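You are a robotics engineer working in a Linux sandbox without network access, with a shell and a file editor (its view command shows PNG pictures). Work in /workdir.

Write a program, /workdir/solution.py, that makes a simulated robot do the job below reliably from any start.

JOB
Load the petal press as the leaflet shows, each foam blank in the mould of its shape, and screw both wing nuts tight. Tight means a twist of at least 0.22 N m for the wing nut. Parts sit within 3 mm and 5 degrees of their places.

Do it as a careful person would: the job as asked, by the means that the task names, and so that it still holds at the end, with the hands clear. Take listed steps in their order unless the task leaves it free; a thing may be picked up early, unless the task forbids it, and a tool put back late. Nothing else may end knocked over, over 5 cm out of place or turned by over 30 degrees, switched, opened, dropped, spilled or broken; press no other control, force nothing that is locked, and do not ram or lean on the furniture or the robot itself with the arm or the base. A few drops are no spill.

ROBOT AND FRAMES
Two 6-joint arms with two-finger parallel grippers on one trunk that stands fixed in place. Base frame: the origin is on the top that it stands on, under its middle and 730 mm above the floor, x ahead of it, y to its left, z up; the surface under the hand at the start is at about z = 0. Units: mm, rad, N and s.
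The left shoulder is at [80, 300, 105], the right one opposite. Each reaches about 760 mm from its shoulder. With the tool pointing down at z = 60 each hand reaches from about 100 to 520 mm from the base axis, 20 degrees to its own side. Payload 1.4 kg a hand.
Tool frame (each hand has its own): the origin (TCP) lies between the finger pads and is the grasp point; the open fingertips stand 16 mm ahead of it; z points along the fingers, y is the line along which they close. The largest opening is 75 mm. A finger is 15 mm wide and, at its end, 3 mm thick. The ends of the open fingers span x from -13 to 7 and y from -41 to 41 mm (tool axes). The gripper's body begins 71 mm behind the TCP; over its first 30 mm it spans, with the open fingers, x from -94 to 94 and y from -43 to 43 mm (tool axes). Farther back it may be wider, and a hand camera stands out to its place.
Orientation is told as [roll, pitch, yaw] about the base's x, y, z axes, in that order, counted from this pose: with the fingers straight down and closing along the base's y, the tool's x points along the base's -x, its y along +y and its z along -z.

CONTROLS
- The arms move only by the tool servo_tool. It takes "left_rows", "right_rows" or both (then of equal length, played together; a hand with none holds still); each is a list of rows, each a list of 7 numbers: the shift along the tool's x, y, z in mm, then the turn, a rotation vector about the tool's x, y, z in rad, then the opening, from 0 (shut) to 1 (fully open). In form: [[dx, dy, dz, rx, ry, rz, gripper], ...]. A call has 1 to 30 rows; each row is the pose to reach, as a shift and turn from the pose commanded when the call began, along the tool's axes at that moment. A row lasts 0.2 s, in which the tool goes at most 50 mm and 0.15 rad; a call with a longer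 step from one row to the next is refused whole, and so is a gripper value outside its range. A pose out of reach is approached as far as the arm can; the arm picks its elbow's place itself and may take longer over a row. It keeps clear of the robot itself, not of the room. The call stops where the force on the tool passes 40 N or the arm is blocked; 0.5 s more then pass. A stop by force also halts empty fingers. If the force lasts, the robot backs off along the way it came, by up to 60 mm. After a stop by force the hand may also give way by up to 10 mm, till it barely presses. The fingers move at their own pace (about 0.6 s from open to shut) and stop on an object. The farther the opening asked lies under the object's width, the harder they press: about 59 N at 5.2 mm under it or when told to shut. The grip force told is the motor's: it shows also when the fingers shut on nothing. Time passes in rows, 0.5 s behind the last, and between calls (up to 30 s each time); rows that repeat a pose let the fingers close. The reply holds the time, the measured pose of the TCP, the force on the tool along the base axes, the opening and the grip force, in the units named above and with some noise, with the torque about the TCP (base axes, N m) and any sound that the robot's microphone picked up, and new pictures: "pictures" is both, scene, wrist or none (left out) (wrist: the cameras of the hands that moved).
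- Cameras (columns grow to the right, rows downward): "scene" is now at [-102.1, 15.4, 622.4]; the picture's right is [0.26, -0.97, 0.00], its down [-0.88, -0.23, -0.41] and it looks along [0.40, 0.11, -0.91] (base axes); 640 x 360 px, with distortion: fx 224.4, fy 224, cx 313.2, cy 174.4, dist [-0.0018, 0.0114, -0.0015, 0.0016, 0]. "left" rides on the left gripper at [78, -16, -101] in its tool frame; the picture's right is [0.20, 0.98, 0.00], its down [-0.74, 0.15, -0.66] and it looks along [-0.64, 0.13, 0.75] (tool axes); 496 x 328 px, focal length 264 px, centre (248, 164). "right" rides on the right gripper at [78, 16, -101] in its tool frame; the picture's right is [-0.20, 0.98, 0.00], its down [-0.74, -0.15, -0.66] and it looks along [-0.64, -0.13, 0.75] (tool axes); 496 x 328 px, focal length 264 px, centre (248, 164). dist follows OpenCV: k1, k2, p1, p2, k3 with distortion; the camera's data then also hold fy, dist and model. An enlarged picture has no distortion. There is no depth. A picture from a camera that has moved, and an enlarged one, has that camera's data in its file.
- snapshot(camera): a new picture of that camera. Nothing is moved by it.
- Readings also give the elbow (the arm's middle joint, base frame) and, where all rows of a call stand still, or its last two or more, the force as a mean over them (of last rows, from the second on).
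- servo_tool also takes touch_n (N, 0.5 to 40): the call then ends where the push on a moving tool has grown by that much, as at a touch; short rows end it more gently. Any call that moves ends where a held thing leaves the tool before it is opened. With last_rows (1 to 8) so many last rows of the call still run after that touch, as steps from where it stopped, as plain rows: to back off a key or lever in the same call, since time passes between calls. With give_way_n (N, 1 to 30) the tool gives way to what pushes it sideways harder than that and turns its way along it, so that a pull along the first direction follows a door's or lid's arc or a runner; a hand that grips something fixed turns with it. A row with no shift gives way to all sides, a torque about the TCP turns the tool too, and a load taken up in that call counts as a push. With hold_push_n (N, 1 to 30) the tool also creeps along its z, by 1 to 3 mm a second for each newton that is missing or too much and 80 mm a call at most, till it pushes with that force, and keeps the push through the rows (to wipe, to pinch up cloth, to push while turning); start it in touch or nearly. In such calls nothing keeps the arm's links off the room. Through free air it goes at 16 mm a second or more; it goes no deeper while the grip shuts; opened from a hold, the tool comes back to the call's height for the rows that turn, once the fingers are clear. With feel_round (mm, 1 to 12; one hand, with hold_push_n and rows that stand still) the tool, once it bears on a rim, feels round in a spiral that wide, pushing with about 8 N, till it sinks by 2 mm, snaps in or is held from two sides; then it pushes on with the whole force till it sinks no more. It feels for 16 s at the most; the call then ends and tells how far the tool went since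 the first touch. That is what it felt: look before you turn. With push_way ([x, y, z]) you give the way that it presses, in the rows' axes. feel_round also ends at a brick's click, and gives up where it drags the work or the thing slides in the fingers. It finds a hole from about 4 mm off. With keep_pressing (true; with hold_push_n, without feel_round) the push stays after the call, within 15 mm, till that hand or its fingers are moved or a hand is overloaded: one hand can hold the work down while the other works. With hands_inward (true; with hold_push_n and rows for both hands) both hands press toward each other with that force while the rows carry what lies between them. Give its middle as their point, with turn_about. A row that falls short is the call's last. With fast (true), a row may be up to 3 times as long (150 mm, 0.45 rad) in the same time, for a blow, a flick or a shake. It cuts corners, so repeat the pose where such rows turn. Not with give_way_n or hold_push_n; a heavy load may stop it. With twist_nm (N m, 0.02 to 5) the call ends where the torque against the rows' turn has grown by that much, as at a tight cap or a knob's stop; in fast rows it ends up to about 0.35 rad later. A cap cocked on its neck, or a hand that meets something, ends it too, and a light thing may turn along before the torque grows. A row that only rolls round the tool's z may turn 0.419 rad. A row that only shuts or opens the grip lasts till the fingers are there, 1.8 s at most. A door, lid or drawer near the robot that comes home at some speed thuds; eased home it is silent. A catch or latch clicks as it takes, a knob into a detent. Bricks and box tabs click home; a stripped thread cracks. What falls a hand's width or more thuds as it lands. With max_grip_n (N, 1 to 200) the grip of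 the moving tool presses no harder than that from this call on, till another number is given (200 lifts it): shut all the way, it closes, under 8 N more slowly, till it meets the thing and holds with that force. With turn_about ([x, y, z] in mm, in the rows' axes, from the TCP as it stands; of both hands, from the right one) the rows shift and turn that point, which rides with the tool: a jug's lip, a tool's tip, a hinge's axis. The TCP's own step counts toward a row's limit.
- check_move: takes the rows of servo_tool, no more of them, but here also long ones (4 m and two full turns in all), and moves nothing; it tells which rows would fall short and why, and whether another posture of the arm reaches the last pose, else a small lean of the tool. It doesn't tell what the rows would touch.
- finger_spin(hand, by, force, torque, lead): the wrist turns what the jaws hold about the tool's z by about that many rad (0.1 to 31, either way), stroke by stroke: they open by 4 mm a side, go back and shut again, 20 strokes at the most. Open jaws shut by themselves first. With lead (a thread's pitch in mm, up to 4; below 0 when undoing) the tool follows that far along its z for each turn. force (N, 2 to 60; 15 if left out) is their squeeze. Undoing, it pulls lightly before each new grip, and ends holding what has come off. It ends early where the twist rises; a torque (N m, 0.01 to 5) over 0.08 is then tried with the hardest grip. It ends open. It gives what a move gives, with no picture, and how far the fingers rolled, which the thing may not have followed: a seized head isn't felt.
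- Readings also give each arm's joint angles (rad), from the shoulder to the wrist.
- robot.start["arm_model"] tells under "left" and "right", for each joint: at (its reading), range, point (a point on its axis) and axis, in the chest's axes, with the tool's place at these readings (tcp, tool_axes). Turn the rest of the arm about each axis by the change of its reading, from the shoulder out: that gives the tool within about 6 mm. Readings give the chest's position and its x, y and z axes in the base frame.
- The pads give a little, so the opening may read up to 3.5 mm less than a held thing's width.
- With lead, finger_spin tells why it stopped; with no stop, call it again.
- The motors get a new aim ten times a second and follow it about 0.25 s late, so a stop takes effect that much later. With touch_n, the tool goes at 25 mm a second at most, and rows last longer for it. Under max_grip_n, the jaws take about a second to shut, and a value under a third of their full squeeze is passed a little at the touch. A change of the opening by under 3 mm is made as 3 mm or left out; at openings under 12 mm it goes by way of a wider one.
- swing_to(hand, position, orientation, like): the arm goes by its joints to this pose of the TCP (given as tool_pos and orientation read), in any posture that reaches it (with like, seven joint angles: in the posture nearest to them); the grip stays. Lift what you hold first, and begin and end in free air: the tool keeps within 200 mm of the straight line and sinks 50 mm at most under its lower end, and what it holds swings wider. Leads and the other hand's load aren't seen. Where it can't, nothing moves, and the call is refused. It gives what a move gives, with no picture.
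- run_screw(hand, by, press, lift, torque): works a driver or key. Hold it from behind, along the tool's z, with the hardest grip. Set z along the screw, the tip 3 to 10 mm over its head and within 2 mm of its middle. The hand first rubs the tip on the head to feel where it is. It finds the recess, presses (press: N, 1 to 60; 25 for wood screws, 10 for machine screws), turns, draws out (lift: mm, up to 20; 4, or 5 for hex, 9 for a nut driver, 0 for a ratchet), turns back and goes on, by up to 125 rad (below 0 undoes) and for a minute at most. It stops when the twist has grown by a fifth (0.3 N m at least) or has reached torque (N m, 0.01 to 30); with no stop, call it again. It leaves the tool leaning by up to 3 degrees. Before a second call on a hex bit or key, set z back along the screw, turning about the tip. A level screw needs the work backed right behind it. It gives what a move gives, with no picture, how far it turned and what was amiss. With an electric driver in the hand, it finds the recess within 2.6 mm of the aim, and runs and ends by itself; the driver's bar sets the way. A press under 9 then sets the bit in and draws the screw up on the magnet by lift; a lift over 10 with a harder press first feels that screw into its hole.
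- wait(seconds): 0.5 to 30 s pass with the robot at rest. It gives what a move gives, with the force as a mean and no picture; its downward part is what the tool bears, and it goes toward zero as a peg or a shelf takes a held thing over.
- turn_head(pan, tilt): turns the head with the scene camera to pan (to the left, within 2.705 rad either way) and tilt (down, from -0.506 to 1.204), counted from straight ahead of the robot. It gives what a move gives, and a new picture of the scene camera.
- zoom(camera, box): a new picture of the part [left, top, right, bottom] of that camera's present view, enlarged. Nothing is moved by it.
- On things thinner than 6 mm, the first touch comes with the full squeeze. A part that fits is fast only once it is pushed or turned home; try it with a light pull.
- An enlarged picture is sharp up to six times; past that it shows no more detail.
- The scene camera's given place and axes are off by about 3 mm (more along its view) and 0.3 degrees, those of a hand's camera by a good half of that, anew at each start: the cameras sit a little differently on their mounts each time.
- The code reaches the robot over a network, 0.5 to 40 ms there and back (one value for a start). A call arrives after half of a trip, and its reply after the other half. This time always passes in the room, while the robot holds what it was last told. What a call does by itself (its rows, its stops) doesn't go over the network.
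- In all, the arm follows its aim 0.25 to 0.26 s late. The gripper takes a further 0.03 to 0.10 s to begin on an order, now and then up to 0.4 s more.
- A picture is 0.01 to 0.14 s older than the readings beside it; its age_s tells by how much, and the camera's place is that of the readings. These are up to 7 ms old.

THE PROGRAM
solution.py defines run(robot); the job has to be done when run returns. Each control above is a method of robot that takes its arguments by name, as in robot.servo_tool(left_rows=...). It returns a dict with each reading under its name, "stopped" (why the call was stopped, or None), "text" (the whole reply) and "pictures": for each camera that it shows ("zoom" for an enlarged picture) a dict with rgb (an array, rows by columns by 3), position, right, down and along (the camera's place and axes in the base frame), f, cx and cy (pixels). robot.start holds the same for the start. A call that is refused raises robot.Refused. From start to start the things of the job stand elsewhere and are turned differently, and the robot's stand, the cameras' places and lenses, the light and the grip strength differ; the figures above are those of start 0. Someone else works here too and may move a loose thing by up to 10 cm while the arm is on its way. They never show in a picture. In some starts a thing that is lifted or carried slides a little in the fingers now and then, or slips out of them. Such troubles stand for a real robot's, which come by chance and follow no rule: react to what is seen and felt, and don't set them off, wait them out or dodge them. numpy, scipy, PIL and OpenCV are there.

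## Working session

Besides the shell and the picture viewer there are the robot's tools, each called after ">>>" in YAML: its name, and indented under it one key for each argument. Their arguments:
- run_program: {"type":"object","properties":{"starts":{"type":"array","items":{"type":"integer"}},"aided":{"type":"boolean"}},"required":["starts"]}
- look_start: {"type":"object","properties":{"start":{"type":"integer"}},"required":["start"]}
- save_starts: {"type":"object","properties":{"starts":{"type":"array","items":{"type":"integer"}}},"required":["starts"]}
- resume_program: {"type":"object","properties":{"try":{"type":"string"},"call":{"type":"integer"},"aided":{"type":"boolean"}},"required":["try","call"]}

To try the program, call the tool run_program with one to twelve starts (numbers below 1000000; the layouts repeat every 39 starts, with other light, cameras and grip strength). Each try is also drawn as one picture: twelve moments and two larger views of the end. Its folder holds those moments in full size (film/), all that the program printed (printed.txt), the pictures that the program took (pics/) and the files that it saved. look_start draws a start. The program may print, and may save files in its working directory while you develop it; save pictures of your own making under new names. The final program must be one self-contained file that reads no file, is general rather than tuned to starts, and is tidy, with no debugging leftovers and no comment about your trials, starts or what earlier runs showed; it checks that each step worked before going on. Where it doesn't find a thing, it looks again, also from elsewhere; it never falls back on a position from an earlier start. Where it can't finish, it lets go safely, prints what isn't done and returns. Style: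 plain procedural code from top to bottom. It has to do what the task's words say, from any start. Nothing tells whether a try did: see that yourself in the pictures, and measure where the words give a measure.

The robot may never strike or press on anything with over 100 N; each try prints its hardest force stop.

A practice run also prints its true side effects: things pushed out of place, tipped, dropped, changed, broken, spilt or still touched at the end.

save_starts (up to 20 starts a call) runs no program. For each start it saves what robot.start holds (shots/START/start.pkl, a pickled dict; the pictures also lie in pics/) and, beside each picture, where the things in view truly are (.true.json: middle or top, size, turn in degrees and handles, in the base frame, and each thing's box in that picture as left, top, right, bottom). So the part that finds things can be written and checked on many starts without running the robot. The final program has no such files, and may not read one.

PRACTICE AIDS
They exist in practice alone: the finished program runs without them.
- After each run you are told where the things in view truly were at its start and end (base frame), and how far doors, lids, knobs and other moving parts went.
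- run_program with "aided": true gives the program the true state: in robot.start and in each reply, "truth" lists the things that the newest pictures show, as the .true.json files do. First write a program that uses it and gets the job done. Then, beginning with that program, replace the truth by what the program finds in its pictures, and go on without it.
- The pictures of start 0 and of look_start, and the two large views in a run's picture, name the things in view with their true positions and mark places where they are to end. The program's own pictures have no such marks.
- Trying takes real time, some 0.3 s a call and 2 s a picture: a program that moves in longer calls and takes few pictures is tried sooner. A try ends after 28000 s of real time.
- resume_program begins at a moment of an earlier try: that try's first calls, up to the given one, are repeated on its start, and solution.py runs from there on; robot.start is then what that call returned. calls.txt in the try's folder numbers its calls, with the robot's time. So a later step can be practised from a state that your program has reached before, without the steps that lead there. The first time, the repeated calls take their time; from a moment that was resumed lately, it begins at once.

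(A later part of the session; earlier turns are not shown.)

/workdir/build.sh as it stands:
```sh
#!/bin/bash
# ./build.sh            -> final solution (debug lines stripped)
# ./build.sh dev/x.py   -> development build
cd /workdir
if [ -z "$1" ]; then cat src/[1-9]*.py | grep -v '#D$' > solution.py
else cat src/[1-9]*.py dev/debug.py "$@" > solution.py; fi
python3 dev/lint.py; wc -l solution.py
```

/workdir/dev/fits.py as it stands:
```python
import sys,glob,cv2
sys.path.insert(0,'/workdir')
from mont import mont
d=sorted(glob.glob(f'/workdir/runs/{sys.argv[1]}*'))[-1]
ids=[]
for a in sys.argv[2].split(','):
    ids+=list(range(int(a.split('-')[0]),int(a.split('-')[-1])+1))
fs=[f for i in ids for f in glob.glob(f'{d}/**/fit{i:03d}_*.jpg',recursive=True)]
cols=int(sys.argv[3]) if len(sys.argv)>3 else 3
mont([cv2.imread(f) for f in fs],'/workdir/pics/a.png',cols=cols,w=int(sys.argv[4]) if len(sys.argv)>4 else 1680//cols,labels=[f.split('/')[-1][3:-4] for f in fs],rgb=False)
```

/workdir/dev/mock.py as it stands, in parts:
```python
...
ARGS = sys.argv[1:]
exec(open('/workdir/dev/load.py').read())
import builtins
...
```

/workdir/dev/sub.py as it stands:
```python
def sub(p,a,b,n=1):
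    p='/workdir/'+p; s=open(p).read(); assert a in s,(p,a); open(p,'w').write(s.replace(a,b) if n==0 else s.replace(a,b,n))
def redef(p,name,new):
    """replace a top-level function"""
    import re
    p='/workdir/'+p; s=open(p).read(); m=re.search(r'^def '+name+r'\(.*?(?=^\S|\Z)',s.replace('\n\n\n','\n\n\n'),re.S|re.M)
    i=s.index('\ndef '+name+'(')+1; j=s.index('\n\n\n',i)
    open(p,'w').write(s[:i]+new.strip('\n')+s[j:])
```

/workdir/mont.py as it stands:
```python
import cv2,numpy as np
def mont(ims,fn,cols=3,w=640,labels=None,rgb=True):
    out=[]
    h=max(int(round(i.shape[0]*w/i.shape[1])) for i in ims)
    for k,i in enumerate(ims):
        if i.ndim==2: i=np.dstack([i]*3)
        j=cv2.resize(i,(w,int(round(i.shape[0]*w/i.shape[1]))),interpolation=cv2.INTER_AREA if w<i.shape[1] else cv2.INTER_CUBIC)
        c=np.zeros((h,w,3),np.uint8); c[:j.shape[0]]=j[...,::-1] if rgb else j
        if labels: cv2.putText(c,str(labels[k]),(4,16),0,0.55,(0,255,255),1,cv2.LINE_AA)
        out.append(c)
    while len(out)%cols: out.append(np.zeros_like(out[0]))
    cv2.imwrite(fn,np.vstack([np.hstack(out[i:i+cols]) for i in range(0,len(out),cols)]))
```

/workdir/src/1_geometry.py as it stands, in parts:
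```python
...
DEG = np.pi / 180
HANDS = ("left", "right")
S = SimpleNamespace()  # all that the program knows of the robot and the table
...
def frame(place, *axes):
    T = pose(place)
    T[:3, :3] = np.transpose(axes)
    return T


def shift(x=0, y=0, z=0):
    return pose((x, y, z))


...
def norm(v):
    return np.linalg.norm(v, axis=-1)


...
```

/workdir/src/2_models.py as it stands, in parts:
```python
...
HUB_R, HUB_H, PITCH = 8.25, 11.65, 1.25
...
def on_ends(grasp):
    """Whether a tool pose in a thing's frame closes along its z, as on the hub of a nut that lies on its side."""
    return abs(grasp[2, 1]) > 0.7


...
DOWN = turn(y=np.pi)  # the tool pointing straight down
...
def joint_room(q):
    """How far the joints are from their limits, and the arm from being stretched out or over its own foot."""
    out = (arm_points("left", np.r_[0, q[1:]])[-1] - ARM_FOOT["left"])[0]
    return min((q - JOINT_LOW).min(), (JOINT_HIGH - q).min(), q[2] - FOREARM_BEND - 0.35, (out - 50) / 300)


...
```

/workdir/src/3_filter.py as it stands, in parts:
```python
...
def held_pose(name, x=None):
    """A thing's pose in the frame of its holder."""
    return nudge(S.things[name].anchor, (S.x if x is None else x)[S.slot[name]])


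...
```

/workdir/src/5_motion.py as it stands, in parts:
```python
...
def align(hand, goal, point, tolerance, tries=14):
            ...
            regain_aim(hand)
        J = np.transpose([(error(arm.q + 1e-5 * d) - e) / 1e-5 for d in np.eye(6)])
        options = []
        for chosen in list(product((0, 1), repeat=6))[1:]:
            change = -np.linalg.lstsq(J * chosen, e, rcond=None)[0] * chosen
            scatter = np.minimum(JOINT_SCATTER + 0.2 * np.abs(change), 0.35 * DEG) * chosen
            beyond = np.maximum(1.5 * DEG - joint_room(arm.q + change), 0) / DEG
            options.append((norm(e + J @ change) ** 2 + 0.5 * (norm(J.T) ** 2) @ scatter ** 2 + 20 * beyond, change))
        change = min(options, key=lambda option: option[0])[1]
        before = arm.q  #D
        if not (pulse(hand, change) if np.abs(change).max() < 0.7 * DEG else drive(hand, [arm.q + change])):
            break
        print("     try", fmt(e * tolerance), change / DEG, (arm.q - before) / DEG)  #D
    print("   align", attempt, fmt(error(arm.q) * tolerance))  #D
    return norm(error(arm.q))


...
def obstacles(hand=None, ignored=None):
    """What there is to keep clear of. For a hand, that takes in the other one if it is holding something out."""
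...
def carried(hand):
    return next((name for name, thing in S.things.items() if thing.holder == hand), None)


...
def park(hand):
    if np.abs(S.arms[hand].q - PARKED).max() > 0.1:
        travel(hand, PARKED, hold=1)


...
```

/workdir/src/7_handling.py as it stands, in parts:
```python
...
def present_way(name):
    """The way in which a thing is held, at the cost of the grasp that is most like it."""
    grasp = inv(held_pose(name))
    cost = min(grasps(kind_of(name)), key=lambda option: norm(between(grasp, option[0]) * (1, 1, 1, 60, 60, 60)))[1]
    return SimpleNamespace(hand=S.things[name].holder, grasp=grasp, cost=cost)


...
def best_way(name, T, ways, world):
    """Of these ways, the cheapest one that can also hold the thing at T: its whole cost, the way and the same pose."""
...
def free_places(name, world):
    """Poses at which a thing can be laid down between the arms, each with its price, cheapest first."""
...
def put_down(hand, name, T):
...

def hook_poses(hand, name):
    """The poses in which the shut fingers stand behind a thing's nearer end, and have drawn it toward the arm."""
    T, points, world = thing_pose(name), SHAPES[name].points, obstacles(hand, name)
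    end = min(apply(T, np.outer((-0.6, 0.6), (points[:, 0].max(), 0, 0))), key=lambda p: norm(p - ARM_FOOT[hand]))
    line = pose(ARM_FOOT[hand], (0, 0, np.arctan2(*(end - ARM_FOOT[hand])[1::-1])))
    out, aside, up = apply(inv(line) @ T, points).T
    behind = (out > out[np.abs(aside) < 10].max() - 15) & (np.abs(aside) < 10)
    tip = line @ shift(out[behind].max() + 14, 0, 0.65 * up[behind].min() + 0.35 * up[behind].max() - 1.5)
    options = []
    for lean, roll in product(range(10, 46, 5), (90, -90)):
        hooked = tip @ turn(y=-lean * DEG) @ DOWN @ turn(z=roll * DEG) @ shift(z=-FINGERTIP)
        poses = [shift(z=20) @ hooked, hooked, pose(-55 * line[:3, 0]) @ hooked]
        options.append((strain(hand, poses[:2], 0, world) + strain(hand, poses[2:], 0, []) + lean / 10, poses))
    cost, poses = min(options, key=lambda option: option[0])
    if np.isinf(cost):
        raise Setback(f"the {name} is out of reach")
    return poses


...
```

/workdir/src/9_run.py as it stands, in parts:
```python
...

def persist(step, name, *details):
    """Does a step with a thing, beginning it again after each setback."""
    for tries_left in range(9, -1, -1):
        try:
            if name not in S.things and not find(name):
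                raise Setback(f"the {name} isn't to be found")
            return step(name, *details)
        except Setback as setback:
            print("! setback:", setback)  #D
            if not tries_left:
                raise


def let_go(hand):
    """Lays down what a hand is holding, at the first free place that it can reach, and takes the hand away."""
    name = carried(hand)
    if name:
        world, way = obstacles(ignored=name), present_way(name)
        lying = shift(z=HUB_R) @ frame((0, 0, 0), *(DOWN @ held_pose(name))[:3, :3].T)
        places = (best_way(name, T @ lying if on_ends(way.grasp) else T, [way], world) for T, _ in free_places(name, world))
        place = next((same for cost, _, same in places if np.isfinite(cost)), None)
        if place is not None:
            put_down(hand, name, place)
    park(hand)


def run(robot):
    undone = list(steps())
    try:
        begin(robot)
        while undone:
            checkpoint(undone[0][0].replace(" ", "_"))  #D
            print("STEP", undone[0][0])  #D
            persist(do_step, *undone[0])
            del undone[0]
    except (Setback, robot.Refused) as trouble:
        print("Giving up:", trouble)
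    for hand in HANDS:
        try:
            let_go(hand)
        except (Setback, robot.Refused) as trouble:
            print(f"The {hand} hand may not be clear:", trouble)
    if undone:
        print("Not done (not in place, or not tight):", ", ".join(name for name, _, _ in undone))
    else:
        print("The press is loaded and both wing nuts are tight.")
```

```bash
cd /workdir && cp -r src bak/src_0600 && grep -n "try\|align" runs/048_start39/log.txt | sed -n 1,90p | cut -c1-170
```

```text
99:     try [-2.04  1.17  4.31  0.17 -0.08  0.27] [-0.    0.86 -0.   -0.55 -0.64 -0.  ] [ 0.09  0.86  0.05 -0.49 -0.8   0.08]
100:   align 1 [-0.44 -0.26 -0.07 -0.59 -0.09  0.19]
113:     try [-2.   -0.77 -2.3   0.15  0.26 -0.03] [-0.   -0.42 -0.   -0.28  0.58 -0.  ] [-0.07 -0.05 -0.06 -0.05  0.56 -0.06]
114:     try [-0.79  0.05 -1.9   0.39 -0.11  0.03] [-0.   -0.34  0.   -0.17  0.14 -0.  ] [-0.07 -0.29  0.17 -0.12  0.15  0.05]
115:     try [-0.64  0.61 -1.39  0.39 -0.35  0.  ] [-0.  -0.  -0.  -0.2 -0.  -0. ] [ 0.03  0.1  -0.13 -0.14 -0.07  0.14]
116:   align 3 [ 0.13 -0.19 -1.28  0.25 -0.46 -0.14]
144:     try [-0.71  0.38  4.47  0.27 -0.27  0.65] [-0.    0.93 -0.   -0.34 -0.12  0.69] [-0.    0.99 -0.03 -0.61  0.02  0.48]
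145:   align 1 [ 1.13  0.4  -0.22  0.27 -0.05  0.2 ]
163:     try [-1.26 -0.74  2.25  0.06  0.08 -0.34] [-0.    0.39 -0.    0.    0.42 -0.99] [-0.05  0.11 -0.02  0.02  0.34 -0.85]
164:     try [-0.38 -0.57  1.75  0.15 -0.16  0.49] [-0.    0.29  0.   -0.    0.21 -0.12] [0.02 0.49 0.05 0.04 0.24 0.08]
165:     try [-0.63  0.69 -1.01  0.71  0.11  0.43] [-0.   -0.   -0.   -0.21 -0.   -0.  ] [-0.    0.06 -0.08  0.02 -0.   -0.  ]
166:     try [-0.44  0.53 -1.05  0.72  0.12  0.43] [-0.   -0.   -0.   -0.15 -0.   -0.  ] [-0.   -0.04  0.05 -0.11 -0.   -0.03]
167:     try [-0.3   0.4  -1.08  0.66  0.06  0.45] [-0.   -0.   -0.   -0.   -0.   -0.36] [ 0.01  0.03 -0.04  0.06 -0.   -0.17]
168:     try [-0.2   0.32 -1.06  0.65  0.05  0.61] [-0.  -0.  -0.  -0.  -0.  -0.2] [-0.08  0.09 -0.1   0.03 -0.   -0.08]
169:     try [ 0.07  0.08 -1.2   0.66  0.05  0.69] [-0.   -0.   -0.   -0.   -0.    0.17] [-0.11 -0.07  0.07 -0.12  0.    0.42]
170:     try [-0.05  0.15 -1.16  0.66  0.06  0.35] [-0. -0. -0. -0.  0. -0.] [-0.06 -0.   -0.02  0.04  0.11 -0.06]
171:     try [ 0.02  0.14 -1.13  0.71  0.11  0.34] [-0. -0. -0. -0. -0. -0.] [-0.01  0.01 -0.03  0.03 -0.   -0.01]
172:     try [ 0.08  0.09 -1.04  0.7   0.1   0.35] [-0.   -0.   -0.   -0.   -0.    0.08] [-0.01 -0.07  0.09 -0.1   0.    0.29]
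173:     try [-0.14  0.28 -1.09  0.72  0.13  0.1 ] [-0.   -0.   -0.   -0.   -0.   -0.27] [-0.    0.07 -0.09  0.05 -0.   -0.12]
174:     try [ 0.08  0.09 -1.05  0.71  0.12  0.19] [-0.   -0.   -0.   -0.   -0.    0.04] [-0.04 -0.03  0.03 -0.03  0.    0.08]
175:     try [ 0.01  0.15 -1.06  0.72  0.12  0.13] [-0.   -0.   -0.   -0.   -0.   -0.07] [ 0.01  0.01 -0.02  0.    0.    0.01]
176:     try [ 0.06  0.1  -1.05  0.72  0.12  0.12] [-0. -0. -0. -0. -0. -0.] [-0.02 -0.01 -0.02  0.03 -0.   -0.03]
177:   align 13 [ 0.03  0.05 -0.97  0.71  0.11  0.13]
184:     try [-0.08  0.48 -1.39  0.77  0.14  0.12] [-0.   -0.28 -0.   -0.   -0.1  -0.  ] [ 0.02 -0.09  0.09 -0.12 -0.06  0.05]
185:     try [-0.17  0.42 -1.36  0.7   0.11  0.08] [-0.   -0.28 -0.   -0.   -0.07 -0.  ] [ 0.   -0.13  0.    0.04 -0.   -0.08]
186:     try [-0.15  0.4  -0.83  0.64  0.05  0.15] [-0.   -0.   -0.   -0.   -0.07 -0.34] [ 0.19  0.02 -0.1   0.11 -0.06 -0.1 ]
187:   align 3 [-0.01  0.22 -0.55  0.61  0.05  0.23]
209:     try [ 1.02 -0.15  4.63  0.03 -0.48 -0.49] [-0.    0.63 -0.   -0.   -0.   -0.18] [ 0.07  0.77 -0.17  0.1   0.05  0.03]
210:   align 1 [ 0.25  0.05 -0.41  0.1   0.21 -0.51]
223:     try [-0.99 -2.11 -2.46 -0.31  0.46 -0.3 ] [-0.    0.   -0.   -0.53  0.13 -0.27] [-0.06  0.1  -0.08  0.03  0.04 -0.21]
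224:     try [-0.83 -2.02 -2.73 -0.37  0.45 -0.14] [-0.   -0.27 -0.   -0.5   0.11 -0.  ] [-0.1   0.09 -0.23 -0.05  0.1  -0.05]
225:     try [-0.37 -1.18 -2.11 -0.21  0.38 -0.09] [-0.    0.   -0.   -0.28  0.09 -0.  ] [ 0.06 -0.07  0.13 -0.17 -0.04  0.05]
226:     try [-0.2  -0.9  -2.11 -0.11  0.32 -0.13] [-0.   0.  -0.  -0.2  0.1 -0. ] [ 0.12  0.02  0.03 -0.05 -0.02  0.06]
227:     try [-0.36 -0.63 -2.34 -0.1   0.32 -0.14] [-0.   -0.26  0.   -0.18 -0.   -0.11] [ 0.01  0.01 -0.07  0.05  0.04 -0.09]
228:     try [-0.42 -0.52 -2.15 -0.1   0.3  -0.05] [-0.   -0.   -0.   -0.16 -0.   -0.  ] [ 0.    0.02 -0.02 -0.02  0.11 -0.  ]
229:     try [-0.53 -0.31 -2.14 -0.06  0.34 -0.03] [-0.   -0.   -0.   -0.13 -0.09 -0.  ] [-0.11 -0.02  0.05 -0.03 -0.    0.01]
230:     try [-0.47 -0.41 -2.24 -0.06  0.34 -0.05] [-0. -0. -0. -0. -0. -0.] [ 0.05  0.01 -0.04  0.03 -0.02  0.04]
231:     try [-0.35 -0.49 -2.31 -0.1   0.31 -0.12] [-0.   -0.27 -0.   -0.15 -0.   -0.12] [ 0.   -0.08  0.07 -0.09 -0.09 -0.11]
232:     try [-0.09 -0.51 -2.08 -0.08  0.2  -0.06] [-0.   -0.   -0.   -0.12 -0.   -0.  ] [-0.09 -0.07  0.07  0.    0.03 -0.08]
233:     try [-0.16 -0.76 -1.96 -0.09  0.19  0.01] [-0.    0.   -0.   -0.17  0.08 -0.  ] [-0.08  0.02 -0.02 -0.02  0.14 -0.07]
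234:     try [-0.19 -0.55 -1.94 -0.05  0.21  0.1 ] [-0.    0.   -0.   -0.13 -0.    0.12] [-0.1   0.04 -0.06 -0.01  0.11  0.27]
235:     try [-0.25 -0.21 -1.91  0.06  0.31 -0.09] [-0.  -0.  -0.  -0.  -0.  -0.1] [ 0.16  0.1  -0.18  0.36 -0.22  0.11]
236:     try [-0.43 -0.82 -1.93 -0.14  0.35 -0.22] [-0.   -0.   -0.   -0.22 -0.   -0.16] [ 0.07  0.02 -0.07  0.04  0.11 -0.26]
237:   align 13 [-0.48 -0.68 -1.69 -0.14  0.33 -0.  ]
245:     try [-1.27 -0.66 -2.3  -0.1   0.23  0.  ] [-0.   -0.   -0.   -0.29 -0.21 -0.08] [ 0.01 -0.09  0.14 -0.24 -0.22 -0.01]
246:     try [-0.73 -0.63 -2.18 -0.06  0.06 -0.04] [-0.   -0.   -0.   -0.21 -0.08 -0.  ] [ 0.03  0.   -0.03  0.04 -0.07  0.03]
247:     try [-0.58 -0.75 -2.08 -0.09  0.01 -0.09] [-0.   -0.    0.   -0.22 -0.   -0.11] [-0.04  0.02 -0.03  0.01  0.01 -0.15]
248:     try [-0.46 -0.77 -2.06 -0.12 -0.03  0.03] [-0.   -0.   -0.   -0.21 -0.   -0.  ] [ 0.04 -0.07  0.18 -0.11  0.01 -0.01]
249:     try [-0.62 -0.96 -2.39 -0.14 -0.02  0.05] [-0.   -0.25 -0.   -0.27 -0.   -0.  ] [-0.02  0.11 -0.27 -0.01 -0.04  0.02]
250:   align 5 [-0.01 -0.24 -1.73 -0.02 -0.13  0.01]
279:     try [-0.76  0.01  2.09 -0.14  0.28 -0.14] [-0.    0.    0.45 -0.61 -0.   -0.27] [-0.11 -0.06  0.58 -0.62  0.09 -0.17]
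280:   align 1 [-0.59 -0.04 -0.24 -0.07  0.23 -0.03]
294:     try [-0.27 -1.05  0.07  0.28  0.02 -0.16] [-0.   -0.   -0.    0.1   0.3  -0.16] [ 0.03  0.05  0.13 -0.01  0.18 -0.2 ]
295:     try [-0.38 -0.46 -0.68  0.44  0.07  0.02] [-0.   -0.   -0.   -0.    0.18 -0.  ] [ 0.02  0.   -0.    0.   -0.    0.02]
296:     try [-0.28 -0.36 -0.68  0.44  0.07  0.03] [-0.   -0.   -0.   -0.    0.14 -0.  ] [ 0.   -0.05  0.06 -0.07  0.11  0.06]
297:   align 3 [-0.07 -0.24 -0.73  0.45 -0.01 -0.02]
324:     try [-0.3   0.8   3.17 -0.12  0.02  0.21] [-0.    0.45 -0.   -0.23 -0.23  0.16] [ 0.07  0.73  0.01 -0.13 -0.15  0.47]
325:     try [-0.69  0.79 -1.83 -0.11  0.65 -0.18] [-0.   -0.31 -0.   -0.   -0.21  0.14] [ 0.1  -0.05  0.07 -0.08 -0.05  0.21]
326:     try [-0.5   0.89 -1.9  -0.14  0.61 -0.36] [-0.   -0.32 -0.   -0.   -0.24 -0.08] [ 0.01  0.06 -0.2   0.19 -0.23  0.01]
327:     try [-0.24  0.27 -1.61 -0.33  0.63 -0.37] [-0.   -0.   -0.   -0.    0.08 -0.  ] [ 0.   -0.06  0.1  -0.15  0.    0.  ]
328:     try [-0.18  0.28 -1.67 -0.34  0.57 -0.37] [-0.   -0.26 -0.   -0.   -0.   -0.32] [-0.03 -0.02  0.01  0.01  0.   -0.15]
329:   align 4 [-0.34  0.22 -1.6  -0.34  0.57 -0.27]
347:     try [ 0.93 -0.55  1.97 -0.04 -0.04  0.2 ] [-0.    0.39 -0.   -0.   -0.    0.81] [ 0.04  0.13 -0.07  0.07 -0.1   0.72]
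348:     try [ 0.53 -0.29  1.6  -0.01  0.09 -0.5 ] [-0.    0.32 -0.   -0.   -0.    0.22] [ 0.03  0.84 -0.04  0.01  0.02  0.41]
349:     try [-0.09  0.26 -2.68  0.43  0.77 -0.9 ] [-0.   -0.48 -0.   -0.   -0.   -0.  ] [-0.01 -0.31 -0.06  0.08 -0.01 -0.01]
350:     try [ 0.1   0.09 -1.26  0.31  0.58 -0.89] [-0.   -0.   -0.   -0.   -0.   -0.21] [-0.06  0.   -0.04  0.03  0.06 -0.28]
351:     try [ 0.27 -0.08 -1.15  0.32  0.55 -0.69] [-0.   -0.   -0.   -0.   -0.    0.09] [ 0.   -0.02  0.02 -0.07 -0.02  0.23]
352:     try [ 0.24 -0.06 -1.15  0.3   0.52 -0.87] [-0.   -0.   -0.   -0.   -0.    0.01] [ 0.03 -0.03  0.01  0.02 -0.    0.03]
353:     try [ 0.2   0.03 -1.04  0.29  0.52 -0.88] [-0.    0.   -0.   -0.   -0.   -0.08] [-0.01 -0.04  0.05 -0.07 -0.01 -0.01]
354:     try [ 0.18 -0.   -1.02  0.27  0.49 -0.88] [-0. -0. -0. -0. -0. -0.] [-0.01 -0.02 -0.02 -0.01 -0.01 -0.01]
355:     try [ 0.31 -0.02 -0.92  0.26  0.48 -0.9 ] [-0.   -0.   -0.   -0.   -0.    0.02] [-0.03  0.02 -0.01  0.   -0.06  0.19]
356:     try [ 0.12 -0.08 -0.91  0.23  0.51 -1.1 ] [-0.   -0.   -0.   -0.   -0.   -0.12] [-0.02 -0.02 -0.01  0.02  0.06 -0.13]
357:     try [ 0.22 -0.09 -0.83  0.25  0.48 -1.  ] [-0.   -0.   -0.   -0.   -0.   -0.02] [-0.01  0.01 -0.01  0.    0.   -0.01]
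358:     try [ 0.23 -0.17 -0.82  0.25  0.48 -1.  ] [-0.   -0.   -0.   -0.   -0.    0.05] [ 0.01 -0.    0.   -0.   -0.    0.07]
359:     try [ 0.2  -0.12 -0.82  0.25  0.48 -1.05] [-0.   -0.   -0.   -0.   -0.   -0.02] [0. 0. 0. 0. 0. 0.]
360:     try [ 0.2  -0.12 -0.82  0.25  0.48 -1.05] [-0.   -0.   -0.   -0.   -0.   -0.02] [-0.01  0.01 -0.01  0.    0.   -0.01]
361:   align 13 [ 0.24 -0.18 -0.81  0.25  0.48 -1.04]
384:     try [-0.14 -2.15  3.33 -0.09 -0.21 -0.25] [-0.    0.6  -0.   -0.2   0.64 -0.26] [-0.15  0.89 -0.08 -0.53  0.19 -0.09]
385:     try [ 1.23 -1.89 -1.36  0.    0.07 -0.16] [-0.   -0.   -0.    0.28  0.54 -0.  ] [-0.05  0.01 -0.02  0.1   0.12  0.04]
386:     try [ 0.92 -1.62 -1.37  0.09  0.15 -0.19] [-0.   -0.   -0.    0.21  0.46 -0.  ] [-0.04  0.03 -0.04  0.08  0.12 -0.12]
387:     try [ 0.87 -1.26 -1.39  0.2   0.18 -0.08] [-0.   -0.    0.    0.2   0.35 -0.  ] [ 0.04 -0.06  0.08  0.01  0.12  0.09]
388:     try [ 0.44 -0.86 -1.42  0.32  0.23 -0.15] [-0.    0.   -0.   -0.    0.22  0.28] [-0.02  0.05 -0.09  0.03  0.19  0.54]
389:   align 4 [ 0.36 -0.23 -1.32  0.5   0.31 -0.62]
403:     try [ 1.14 -1.48 -3.39  0.02  0.38 -0.6 ] [-0.   -0.4  -0.   -0.15  0.43 -0.53] [-0.11 -0.27 -0.1  -0.06  0.41 -0.35]
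404:     try [ 0.67 -0.53 -0.67  0.45  0.31 -0.26] [-0.    0.    0.   -0.    0.21 -0.24] [-0.06  0.07 -0.08  0.12  0.3   0.06]
405:     try [-0.23 -0.12 -0.87  0.54  0.6  -0.24] [-0.   -0.   -0.   -0.   -0.08 -0.29] [-0.12 -0.03  0.04  0.04 -0.18 -0.39]
406:     try [-0.17 -0.46 -0.91  0.4   0.47  0.1 ] [-0.   -0.   -0.   -0.11 -0.   -0.  ] [ 0.   -0.02  0.03  0.15  0.03  0.01]
407:     try [-0.55 -0.97 -1.17  0.3   0.55  0.1 ] [-0.   -0.   -0.   -0.25 -0.   -0.  ] [ 0.03 -0.05  0.05 -0.06 -0.02  0.02]
408:     try [-0.52 -0.97 -1.01  0.34  0.53  0.08] [-0.   -0.   -0.   -0.25 -0.   -0.  ] [ 0.01  0.02 -0.03  0.01 -0.    0.01]
409:     try [-0.48 -0.91 -0.99  0.34  0.53  0.08] [-0.   -0.   -0.   -0.23 -0.   -0.  ] [-0.04  0.02 -0.02 -0.11 -0.01 -0.05]
```

```bash
cd /workdir && cat > /tmp/ed9.py <<'E'
import sys; sys.path.insert(0,'/workdir/dev')
from sub import *
sub('src/5_motion.py','''        change = min(options, key=lambda option: option[0])[1]
''','''        change = min(options, key=lambda option: option[0])[1]
        if norm(e + J @ change) > max(norm(e) - 0.07, 0.5) and joint_room(arm.q) > DEG:
            break
''')
sub('src/9_run.py','''def persist(step, name, *details):
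    """Does a step with a thing, beginning it again after each setback."""
    for tries_left in range(9, -1, -1):
        try:
            if name not in S.things''','''def persist(step, name, *details):
    """Does a step with a thing, beginning it again after each setback; every other time with empty hands."""
    for tries_left in range(9, -1, -1):
        try:
            for hand in HANDS * (tries_left % 2):
                set_aside(hand)
            if name not in S.things''')
s=open('/workdir/src/9_run.py').read()
i=s.index('def let_go(hand):'); j=s.index('def run(robot):')
s=s[:i]+s[j:]
s=s.replace('''            let_go(hand)
''','''            set_aside(hand)
            park(hand)
''')
open('/workdir/src/9_run.py','w').write(s)
sub('src/7_handling.py','''def hook_poses(hand, name):''','''def set_aside(hand):
    """Lays down what a hand is holding, at the first free place that it can reach."""
    name = carried(hand)
    if name:
        world, way = obstacles(ignored=name), present_way(name)
        lying = shift(z=HUB_R) @ frame((0, 0, 0), *(DOWN @ held_pose(name))[:3, :3].T)
        places = (best_way(name, T @ lying if on_ends(way.grasp) else T, [way], world) for T, _ in free_places(name, world))
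        place = next((same for cost, _, same in places if np.isfinite(cost)), None)
        if place is not None:
            put_down(hand, name, place)


def hook_poses(hand, name):''')
E
python3 /tmp/ed9.py && ./build.sh dev/r0.py
```

```text
2116 solution.py
```

>>> run_program:
  starts: [44,45]
  aided: true

```text
start 44: the program ran to its end; ended at 1920 s after 1091 calls; force stops 0; side effects: none; picture: runs/050_start44/film.png
truly, at the start (base frame, mm): press base middle [402.0, 188.0, 59.0], turned 120.0 degrees; petal mould middle [364.0, 551.0, 12.0], turned -93.0 degrees; leaf blank middle [354.0, 389.0, 16.0], turned -93.0 degrees; mould cover middle [526.0, -174.0, 12.0], turned -169.0 degrees; petal mould middle [508.0, 588.0, 12.0], turned -68.0 degrees; lily blank middle [459.0, 383.0, 16.0], turned -93.0 degrees; mould cover middle [353.0, -195.0, 12.0], turned 57.0 degrees; petal mould middle [208.0, 572.0, 12.0], turned -93.0 degrees; tulip blank middle [250.0, 395.0, 16.0], turned -93.0 degrees; mould cover middle [202.0, -201.0, 11.0], turned -101.0 degrees; clamp bar middle [440.0, 5.0, 13.0], turned 0.0 degrees; washer middle [315.0, 35.0, 15.0], turned 90.0 degrees; washer middle [315.0, -27.0, 15.0], turned 90.0 degrees; wing nut middle [142.0, 45.0, 9.0], turned 57.0 degrees; wing nut middle [91.0, -64.0, 9.0], turned 168.0 degrees; parts board middle [360.0, 489.0, 7.0], turned -93.0 degrees
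truly, at the end (base frame, mm): press base middle [402.0, 188.0, 59.0], turned 120.0 degrees; petal mould middle [403.0, 188.0, 20.0], turned 120.0 degrees; mould cover middle [401.0, 189.0, 32.0], turned 120.0 degrees; petal mould middle [402.0, 189.0, 44.0], turned 120.0 degrees; mould cover middle [402.0, 188.0, 56.0], turned -60.0 degrees; petal mould middle [402.0, 189.0, 68.0], turned 120.0 degrees; mould cover middle [402.0, 189.0, 80.0], turned -60.0 degrees; clamp bar middle [401.0, 189.0, 92.0], turned -60.0 degrees; washer middle [367.0, 249.0, 100.0], turned 60.0 degrees; washer middle [437.0, 128.0, 100.0], turned -23.0 degrees; wing nut middle [437.0, 128.0, 112.0], turned 37.0 degrees; wing nut middle [367.0, 249.0, 112.0], turned 148.0 degrees
The press is loaded and both wing nuts are tight.

start 45: the program ran to its end; ended at 1528 s after 915 calls; force stops 0; side effects: none; picture: runs/050_start45/film.png
truly, at the start (base frame, mm): press base middle [317.0, 214.0, 59.0], turned 173.0 degrees; petal mould middle [359.0, 550.0, 12.0], turned -99.0 degrees; leaf blank middle [375.0, 385.0, 16.0], turned -90.0 degrees; mould cover middle [506.0, -212.0, 12.0], turned -96.0 degrees; petal mould middle [544.0, 520.0, 11.0], turned -3.0 degrees; lily blank middle [480.0, 385.0, 16.0], turned -90.0 degrees; mould cover middle [364.0, -141.0, 12.0], turned 105.0 degrees; petal mould middle [205.0, 590.0, 11.0], turned -146.0 degrees; tulip blank middle [270.0, 385.0, 16.0], turned -90.0 degrees; mould cover middle [198.0, -51.0, 11.0], turned -159.0 degrees; clamp bar middle [437.0, 99.0, 7.0], turned -1.0 degrees; washer middle [315.0, 35.0, 15.0], turned 90.0 degrees; washer middle [315.0, -27.0, 15.0], turned 90.0 degrees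; wing nut middle [59.0, -96.0, 9.0], turned -56.0 degrees; wing nut middle [240.0, 72.0, 8.0], turned 111.0 degrees; parts board middle [375.0, 485.0, 7.0], turned -90.0 degrees
truly, at the end (base frame, mm): press base middle [317.0, 214.0, 59.0], turned 173.0 degrees; petal mould middle [318.0, 215.0, 20.0], turned 173.0 degrees; mould cover middle [318.0, 215.0, 32.0], turned 173.0 degrees; petal mould middle [318.0, 215.0, 44.0], turned -7.0 degrees; mould cover middle [318.0, 214.0, 56.0], turned 173.0 degrees; petal mould middle [317.0, 214.0, 68.0], turned 173.0 degrees; mould cover middle [317.0, 215.0, 79.0], turned -7.0 degrees; clamp bar middle [317.0, 215.0, 92.0], turned -7.0 degrees; washer middle [248.0, 223.0, 100.0], turned -120.0 degrees; wing nut middle [248.0, 223.0, 112.0], turned 99.0 degrees; wing nut middle [387.0, 206.0, 112.0], turned 88.0 degrees
! setback: the leaf isn't in its place
! setback: the fingers have missed the leaf
The press is loaded and both wing nuts are tight.
```

```bash
cd /workdir && python3 dev/sum.py 050; grep -n -A45 "STEP leaf" runs/050_start45/log.txt | grep -v "try\|travel" | cut -c1-200 | head -70
```

```text
== 050_start44
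  leaf         takes 1 align 5 oh ['0.17']
  lily         takes 1 align 5 oh ['0.42']
  orange cover takes 2 align 5
  teal mould   takes 1 align 12
  tulip        takes 1 oh ['0.13']
  nut 1        takes 2 strokes 22 tw [0.49, 0.51, 0.55, 0.57, 0.52] n=99
  nut 2        takes 2 strokes 13 tw [0.23, 0.45, 0.62, 0.72] n=4
== 050_start45
  leaf         takes 2 oh ['1.01', '0.93', '0.96', '0.9', '0.35'] ["! setback: the leaf isn't in its place", '! setback: the fingers have missed the leaf']
  orange mould takes 1 align 5
  lily         takes 1 oh ['0.35']
  tulip        takes 1 oh ['0.1']
  nut 1        takes 2 strokes 14 tw [0.06, 0.08, 0.06, 0.06, 0.91] n=8
  nut 2        takes 2 strokes 13 tw [0.22, 0.49, 0.53, 0.67, 0.75] n=5
149:STEP leaf
150-   plan leaf: 4 ways from 5.9, direct 5.9, relay inf
151-   way left [  4.41  -0.   -14.03  -0.   -16.    -0.  ]
153-   fit#50 left leaf: q=0.88 n=100 chi=3.7 d=[ 0.42  1.61 -0.36  0.18 -0.63 -0.81]
154-   fit#51 left leaf: q=0.87 n=100 chi=1.0 d=[ 0.31  0.65  0.07  0.1  -0.06 -0.25]
155-   fit#52 left leaf: q=0.84 n=100 chi=1.0 d=[ 0.27  0.24 -0.29  0.05  0.01 -0.13]
157-   align 1 [ 0.38 -0.08  0.38 -0.28  0.37  0.11]
158-   STOPPED stopped in row 2 (left hand): the held thing left the tool; the commanded pose is now the measured one
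159-   gripped leaf: 28.5 of 34.0, 3.7 N
160-   TRUTH leaf blank (374.0, 385.0, 39.0) -90.0 1
161-   fit#53 left leaf: q=0.91 n=74 chi=0.6 d=[ 0.03  0.02  0.63  0.19  0.52 -0.64]
162-   held [-0.07  0.06  0.25  0.28  0.8  -0.63]
163-   plan leaf: 4 ways from 5.9, direct 4.3, relay inf
165-   TRUTH leaf blank (319.0, 213.0, 141.0) 173.0 1
166-   fit#54 left leaf: q=0.91 n=74 chi=0.0 d=[0.03 0.02 0.01 0.08 0.05 0.01]
167-   fit#55 left base: q=0.99 n=90 chi=1.4 d=[ 0.53  1.1   0.12  0.09 -0.07  0.14]
168-   REL leaf on base [  1.44   0.08 141.64  -0.26  -0.1   -0.47]
170-   TRUTH leaf blank (316.0, 214.0, 53.0) 173.0 2
171-   fit#56 left leaf: q=0.90 n=69 chi=0.1 d=[-0.08  0.02  0.04  0.03  0.14 -0.05]
172-   fit#57 left base: q=0.91 n=179 chi=2.9 d=[ 0.19  0.47  0.17 -0.08 -0.03  0.24]
173-   fit#58 left blue mould: q=0.89 n=73 chi=2.0 d=[-0.17 -0.82  0.46  0.01  0.04  0.06]
174-   REL leaf on base [-1.72  0.02 52.68 -0.23  0.48  0.04]
179-   align 4 [-0.01 -0.   -0.44  0.33  0.42 -0.12]
180-   TRUTH leaf blank (317.0, 215.0, 30.0) 173.0 1
181-   fit#59 left leaf: q=0.75 n=74 chi=0.0 d=[ 0.08 -0.01  0.1   0.02 -0.02  0.01]
182-   fit#60 left base: q=0.87 n=182 chi=1.5 d=[ 0.88 -0.54  0.19 -0.06 -0.13  0.01]
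183-   fit#61 left blue mould: q=0.89 n=82 chi=0.5 d=[-0.02  0.21  0.28 -0.01 -0.01 -0.04]
184-   REL leaf on base [-0.78  1.06 30.6   0.32  0.59 -0.11]
185-   off [ 0.87 -0.47 -0.77 -0.32 -0.59 -0.07]
187-   align 1 [ 0.44  0.05 -0.69  0.25  0.2  -0.  ]
188-   TRUTH leaf blank (319.0, 215.0, 31.0) 173.0 1
189-   fit#62 left leaf: q=0.81 n=74 chi=0.0 d=[ 0.09  0.02  0.1   0.08 -0.03 -0.01]
190-   fit#63 left base: q=0.89 n=176 chi=0.4 d=[-0.2   0.01 -0.02 -0.04  0.01 -0.04]
191-   fit#64 left blue mould: q=0.89 n=81 chi=0.1 d=[ 0.04  0.    0.09 -0.   -0.04 -0.04]
192-   REL leaf on base [ 0.6   0.67 30.78  0.15  0.23 -0.03]
193-   off [-0.5  -0.09 -0.65 -0.15 -0.23  0.02]
194-   REL leaf on blue mould [-0.5  -0.09 16.32 -0.15 -0.23  0.02]
```

```bash
cd /workdir && ls -la --time-style=full-iso runs/050_start44/{begin,blue_mould,nut_1,nut_2}.pkl runs/050_start4[45]/log.txt runs/050_start45/blue_mould.pkl 2>/dev/null | awk '{print $7,$9}'; awk '/STEP nut 1/,/STEP nut 2/' runs/050_start44/log.txt | grep "fork\|stroke\|twist\|TRUTH wing\|TRUTH press" | sed -n '1,3p;38,175p' | sed -e 's/F=\[[^]]*\]//' | cut -c1-110 | awk '{ if ($1=="twist") printf "%s:%s ", $2, $NF; else print "\n" $0 }' | grep -v '^$' | head -70
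```

```text
06:02:10.138768556 runs/050_start44/blue_mould.pkl
06:35:15.568752935 runs/050_start44/log.txt
06:10:06.348480952 runs/050_start44/nut_1.pkl
06:27:45.418522386 runs/050_start44/nut_2.pkl
06:02:07.967432145 runs/050_start45/blue_mould.pkl
06:29:06.642775595 runs/050_start45/log.txt
   TRUTH wing nut (434.0, 132.0, 148.0) -180.0 1
   TRUTH wing nut (436.0, 128.0, 132.0) 179.0 1
   TRUTH wing nut (437.0, 127.0, 120.0) 179.0 0
   stroke end 97 free True tight False
   stroke start -62 z 102.0
   stroke end 96 free True tight False
   stroke start -62 z 102.0
   stroke end 96 free True tight False
   stroke start -62 z 102.0
-22:g=4.2 -20:g=4.4 -19:g=6.2 -17:g=8.5 -16:g=9.9 -14:g=12.1 -13:g=14.5 -11:g=16.0 -10:g=17.5 -8:g=19.3 -7:g=20.0 -5:g=24.2 -4:g=25.8 -2:g=27.1 -1:g=29.4 1:g=29.9 2:g=32.0 4:g=31.8 5:g=33.2 7:g=34.5 8:g=35.0 10:g=35.6 11:g=36.7 13:g=37.3 14:g=37.9 16:g=38.1 17:g=39.1 19:g=39.1 20:g=39.1 22:g=37.1 23:g=36.2 25:g=35.4 26:g=35.7 28:g=0.1 29:g=0.1 31:g=0.2 32:g=0.4 34:g=0.2 35:g=0.4 37:g=0.4 38:g=0.0 40:g=0.3 41:g=0.5 43:g=0.2 44:g=0.6 46:g=0.0 47:g=0.2 49:g=0.3 50:g=0.1 52:g=0.0 53:g=0.1 55:g=0.3 56:g=0.1 58:g=0.3 59:g=0.0 61:g=0.0 62:g=0.1 64:g=0.0 65:g=0.0 67:g=0.0 68:g=0.0 70:g=0.1 71:g=0.0 73:g=0.0 74:g=0.0 76:g=0.1 77:g=0.1 79:g=0.0 80:g=0.0 82:g=0.1 83:g=0.0 85:g=0.0 86:g=0.0 88:g=0.1 89:g=0.1 91:g=0.0 92:g=0.1 94:g=0.1 95:g=0.1 
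   stroke end 96 free False tight False
   stroke start -62 z 102.1
   stroke end 96 free True tight False
   stroke start -62 z 102.0
-19:g=8.4 -17:g=9.0 -16:g=10.7 -14:g=12.7 -13:g=14.0 -11:g=17.6 -10:g=18.3 -8:g=20.1 -7:g=21.2 -5:g=23.0 -4:g=23.9 -2:g=25.7 -1:g=29.8 1:g=30.8 2:g=32.0 4:g=33.0 5:g=33.9 7:g=34.6 8:g=35.9 10:g=36.3 
   stroke end 6 free False tight True
```

```bash
cd /workdir && sed -n '195,250p' runs/050_start45/log.txt | grep -v "try\|travel" | cut -c1-170
```

```text
   TRUTH leaf blank (319.0, 215.0, 26.0) 173.0 4
   fit#65 left base: q=0.89 n=176 chi=1.7 d=[ 0.47 -0.51  0.27 -0.07 -0.1  -0.07]
   fit#66 left blue mould: q=0.90 n=101 chi=0.4 d=[-0.12  0.22  0.06  0.    0.   -0.03]
   fit#67 left base: q=0.74 n=366 chi=0.6 d=[-0.43 -0.16  0.07 -0.01  0.18 -0.05]
   fit#68 left blue mould: q=0.84 n=239 chi=1.9 d=[ 0.42 -0.12  0.59  0.06  0.   -0.01]
   overhang 75 [-0.79 -1.19] [1.01 0.97 0.94 0.78 0.74 0.71 0.69 0.68]
   fit#69 left leaf: not in view
   fit#70 left base: q=0.85 n=272 chi=11.6 d=[ 0.65  1.91  0.74  0.06 -0.1   0.28]
   fit#71 left blue mould: q=0.78 n=200 chi=1.7 d=[-0.1  -0.48  0.17  0.01  0.01 -0.02]
   overhang 80 [-0.69 -1.22] [0.93 0.92 0.91 0.89 0.88 0.86 0.85 0.82]
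   fit#72 left leaf: not in view
! setback: the leaf isn't in its place
   candidate leaf 0.88 [328. 220.] 174
   fit#73 scene leaf: q=0.92 n=83 chi=2.9 d=[ 0.39  0.56  2.08 -2.82  4.24 -1.46]
   fit left base: only 0
   fit left blue mould: only 0
   fit#74 left base: q=0.75 n=363 chi=0.6 d=[ 0.08 -0.12  0.3   0.06  0.05 -0.1 ]
   fit#75 left blue mould: q=0.83 n=238 chi=1.1 d=[ 0.17 -0.1   0.45  0.03  0.   -0.01]
   overhang 76 [-0.8  -1.22] [0.96 0.94 0.93 0.92 0.77 0.73 0.71 0.7 ]
   fit#76 left leaf: not in view
   fit#77 left base: q=0.91 n=260 chi=2.0 d=[ 0.39 -0.84 -0.14 -0.13 -0.1  -0.12]
   fit#78 left blue mould: q=0.82 n=203 chi=0.5 d=[-0.1   0.24 -0.05  0.03  0.02 -0.01]
   overhang 80 [-0.68 -1.21] [0.9  0.87 0.86 0.86 0.85 0.82 0.75 0.72]
   fit#79 left leaf: not in view
   plan leaf: 4 ways from 7.8, direct inf, relay inf
   TRUTH leaflet (646.0, 162.0, 133.0) -90.0 0
   fit#80 left leaf: q=0.81 n=104 chi=2.1 d=[-1.74 -2.84  1.5  -0.33 -2.31  2.69]
   candidate leaf 0.86 [322. 220.] 174
   fit#81 scene leaf: q=0.83 n=90 chi=2.7 d=[-0.13 -0.39  1.7  -0.55  4.5  -1.7 ]
   plan leaf: 4 ways from 7.8, direct 15.3, relay inf
   way left [  4.41  -0.   -14.03  -0.   -16.    -0.  ]
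   TRUTH petal mould (316.0, 215.0, 20.0) 173.0 0
   TRUTH leaf blank (315.0, 216.0, 24.0) 174.0 0
   fit#82 left leaf: q=0.84 n=39 chi=0.2 d=[-0.52 -0.61 -1.53 -0.21 -0.1  -0.03]
   fit#83 left leaf: q=0.73 n=39 chi=0.6 d=[ 0.22  0.04 -0.7   0.07 -0.31  0.07]
   fit#84 left leaf: q=0.75 n=44 chi=1.9 d=[-0.21 -0.21 -0.1  -0.16 -2.01  0.46]
   align 4 [-0.01 -0.21  2.22 -0.08 -0.49 -0.11]
   gripped leaf: 0.0 of 34.0, 11.7 N
! setback: the fingers have missed the leaf
   TRUTH petal mould (318.0, 215.0, 20.0) 173.0 0
   TRUTH leaf blank (316.0, 216.0, 24.0) 174.0 0
   fit#85 left base: q=0.89 n=215 chi=1.4 d=[ 0.84  0.14  0.64 -0.03 -0.14  0.11]
   fit#86 left blue mould: q=0.95 n=107 chi=0.7 d=[-0.17 -0.25  0.14  0.    0.05  0.04]
```

```bash
cd /workdir && awk '/STEP nut 1/,/STEP nut 2/' runs/050_start44/log.txt | grep "fork\|stroke start\|TRUTH wing\|TRUTH press" | cut -c1-110 | tr '\n' ';' | sed 's/   //g; s/TRUTH wing nut//g; s/stroke start/\nS/g' | tail -24; echo; awk '/STEP nut 1/,/STEP nut 2/' runs/050_start44/log.txt | grep twist | awk 'NR<40 && NR%2==0' | cut -c1-140; awk '/STEP nut 2/,/XXX/' runs/050_start44/log.txt | grep "fork\|twist"
```

```text
 (434.0, 132.0, 148.0) -180.0 1; (436.0, 128.0, 132.0) 179.0 1; (437.0, 127.0, 120.0) 179.0 0;fork 2.5 ('left', array([  10., 0., -112.,96.]));
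S -25 z 109.3;
S -112 z 108.7;
S -112 z 108.1;
S -112 z 107.7;
S -112 z 107.2;
S -112 z 106.7;
S -112 z 106.2;
S -112 z 105.8;
S -112 z 105.3;
S -112 z 104.8;
S -112 z 104.3;
S -112 z 103.8;
S -112 z 103.3;
S -112 z 102.7;
S -62 z 102.2;
S -62 z 102.0;
S -62 z 102.0;
S -62 z 102.0;
S -62 z 102.0;
S -62 z 102.0;
S -62 z 102.1;
S -62 z 102.0;
   twist -20 t=1310 F=[ 7.2 -3.6  2.6] M=[0.05 0.03 0.22] w=21.0 g=4.4
   twist -17 t=1313 F=[1.2 0.3 0.7] M=[0.1  0.07 0.37] w=21.8 g=8.5
   twist -14 t=1315 F=[-4.3  3.3  0.4] M=[-0.02  0.09  0.44] w=22.2 g=12.1
   twist -11 t=1318 F=[-5.7  3.7 -0.4] M=[-0.06  0.04  0.38] w=23.0 g=16.0
   twist -8 t=1320 F=[ 4.5 -2.   1.3] M=[-0.06  0.15  0.43] w=23.5 g=19.3
   twist -5 t=1323 F=[-5.4  2.9 -1.3] M=[-0.16  0.12  0.49] w=24.0 g=24.2
   twist -2 t=1326 F=[ 4.7 -1.2  3. ] M=[-0.01  0.24  0.59] w=24.2 g=27.1
   twist 1 t=1328 F=[ 1.8 -0.4  0.2] M=[-0.16  0.31  0.52] w=24.8 g=29.9
   twist 4 t=1331 F=[ 5.4 -1.3  2.5] M=[-0.17  0.3   0.52] w=25.2 g=31.8
   twist 7 t=1334 F=[ 5.2 -1.4  3.8] M=[-0.25  0.38  0.5 ] w=25.5 g=34.5
   twist 10 t=1336 F=[ 6.5 -1.8  0.9] M=[-0.05  0.26  0.5 ] w=25.8 g=35.6
   twist 13 t=1339 F=[ 9.3 -4.4  1.8] M=[-0.07  0.34  0.53] w=26.0 g=37.3
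   twist 16 t=1342 F=[ 7.5 -3.9  1.6] M=[-0.02  0.25  0.52] w=26.0 g=38.1
   twist 19 t=1344 F=[ 8.6 -2.8  2. ] M=[-0.18  0.33  0.45] w=26.2 g=39.1
   twist 22 t=1347 F=[ 8.6 -4.7  3.3] M=[-0.08  0.21  0.09] w=26.0 g=37.1
   twist 25 t=1350 F=[ 8.6 -4.2  1.8] M=[-0.05  0.19  0.2 ] w=25.8 g=35.4
   twist 28 t=1354 F=[ 4.8 -2.5 -0.2] M=[-0.02  0.03  0.02] w=19.8 g=0.1
   twist 31 t=1357 F=[ 7.9 -6.3  3.8] M=[0.01 0.01 0.14] w=19.8 g=0.2
   twist 34 t=1359 F=[ 4.3 -4.6  0.6] M=[ 0.05 -0.04  0.05] w=19.8 g=0.2
   fork 1.1 ('left', array([   5.,    0., -112.,   96.]))
   twist 78 t=1900 F=[-4.3  0.3 -0.4] M=[-0.16  0.02  0.23] w=24.8 g=30.3
   twist 79 t=1902 F=[-1.4 -1.1  5.3] M=[-0.15  0.12  0.45] w=24.8 g=30.7
   twist 81 t=1903 F=[ 0.8 -2.2  4.5] M=[-0.18  0.04  0.62] w=24.8 g=30.4
   twist 82 t=1904 F=[ 6.1 -3.6  5.5] M=[-0.12  0.33  0.72] w=25.0 g=30.9
```

```bash
cd /workdir && python3 dev/fits.py 050_start45 62,69,72,80 2 500
```

```text
(no output)
```

View /workdir/pics/a.png

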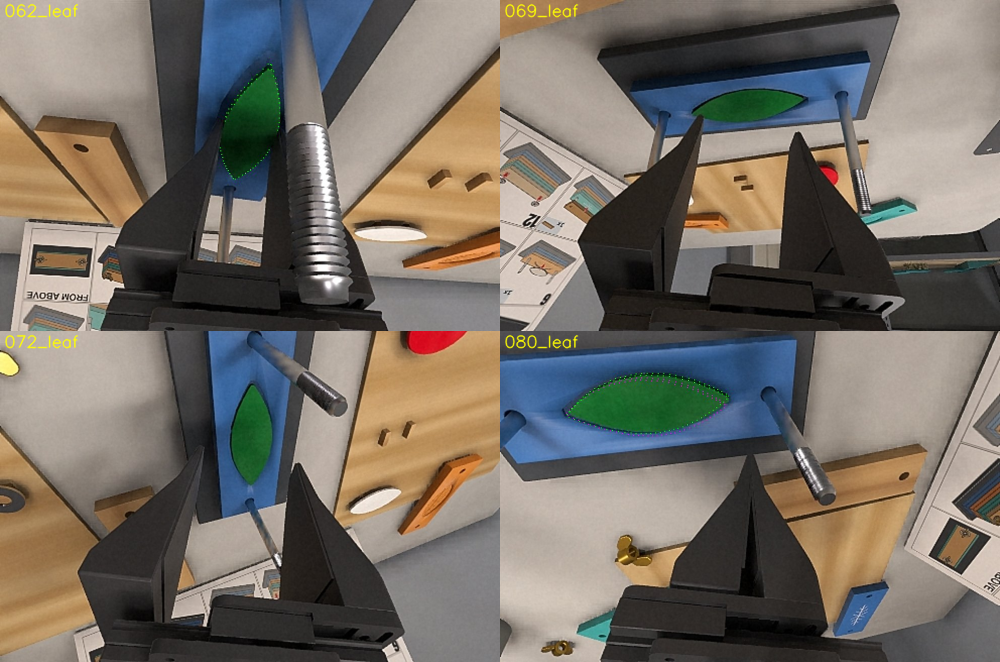

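```bash
cd /workdir && ls -la --time-style=full-iso runs/050_start45/*.pkl | awk '{print $7,$9}' | sort | sed 's/\.[0-9]* .*\// /' | tr '\n' ' '; echo; ls -la --time-style=full-iso runs/048_start39/*.pkl runs/048_start39/log.txt| awk '{print $7,$9}' | sort | sed 's/\.[0-9]* .*\// /' | tr '\n' ' '; echo; awk '/STEP nut 1/,/XXX/' runs/050_start45/log.txt | grep "fork\|twist\|stroke start" | cut -c1-100 | tail -42 | grep -v "z 10[4-9]"; grep -c . runs/050_start44/calls.txt; grep CHECKPOINT runs/050_start44/log.txt | tail -3
```

```text
06:02:07 blue_mould.pkl 06:02:48 leaf.pkl 06:04:15 blue_cover.pkl 06:05:11 orange_mould.pkl 06:05:47 lily.pkl 06:06:15 orange_cover.pkl 06:06:52 teal_mould.pkl 06:07:24 tulip.pkl 06:07:47 teal_cover.pkl 06:08:19 bar.pkl 06:08:53 washer_1.pkl 06:09:25 washer_2.pkl 06:09:57 nut_1.pkl 06:20:08 nut_2.pkl 
05:11:39 blue_mould.pkl 05:12:06 leaf.pkl 05:12:35 blue_cover.pkl 05:13:08 orange_mould.pkl 05:13:37 lily.pkl 05:14:00 orange_cover.pkl 05:15:05 teal_mould.pkl 05:15:37 tulip.pkl 05:15:56 teal_cover.pkl 05:16:33 bar.pkl 05:16:59 washer_1.pkl 05:17:24 washer_2.pkl 05:17:54 nut_1.pkl 05:23:45 nut_2.pkl 05:30:03 nut_1_again.pkl 05:30:24 log.txt 
   fork 1.2 ('left', array([   5.,    0., -112.,   96.]))
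   stroke start -112 z 103.6
   stroke start -112 z 103.1
   twist -74 t=1091 F=[ 5.5 -0.4  1.5] M=[-0.03  0.05 -0.08] w=21.0 g=0.1
   twist -73 t=1092 F=[-4.1  1.1 -3. ] M=[-0.06 -0.04  0.03] w=21.0 g=0.0
   twist -71 t=1093 F=[-1.6  0.7 -1.9] M=[ 0.04 -0.03  0.06] w=21.0 g=0.1
   twist -70 t=1095 F=[-5.4  1.1 -2.8] M=[ 0.01 -0.01  0.06] w=21.0 g=0.8
   twist -68 t=1096 F=[ 5.5 -0.9  1.9] M=[0.01 0.06 0.08] w=21.0 g=0.1
   twist -67 t=1097 F=[-3.   0.8 -1.5] M=[0.01 0.03 0.06] w=21.0 g=0.0
   twist -65 t=1099 F=[-3.5  1.7  0.5] M=[0.05 0.04 0.06] w=21.0 g=1.0
   twist -64 t=1102 F=[1.7 1.1 1.2] M=[-0.08 -0.06  0.91] w=18.2 g=43.3
   fork 1.3 ('left', array([   5.,    0., -100.,  108.]))
   stroke start -100 z 103.8
   twist 97 t=1506 F=[-0.5  2.5 -3.9] M=[-0.11  0.12  0.22] w=21.1 g=10.6
   twist 98 t=1507 F=[ 2.1 -4.6  1.8] M=[0.08 0.19 0.49] w=21.4 g=11.5
   twist 100 t=1508 F=[ 1.8 -5.4  1.7] M=[0.1  0.27 0.53] w=21.8 g=13.1
   twist 101 t=1510 F=[ 2.2 -5.   3.2] M=[0.1  0.26 0.67] w=22.1 g=14.6
   twist 103 t=1511 F=[ 2.4 -4.2  2.3] M=[0.05 0.3  0.75] w=22.2 g=16.8
1091
CHECKPOINT washer_2 time 657.0 call 510
CHECKPOINT nut_1 time 693.6 call 541
CHECKPOINT nut_2 time 1489.9 call 915
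```

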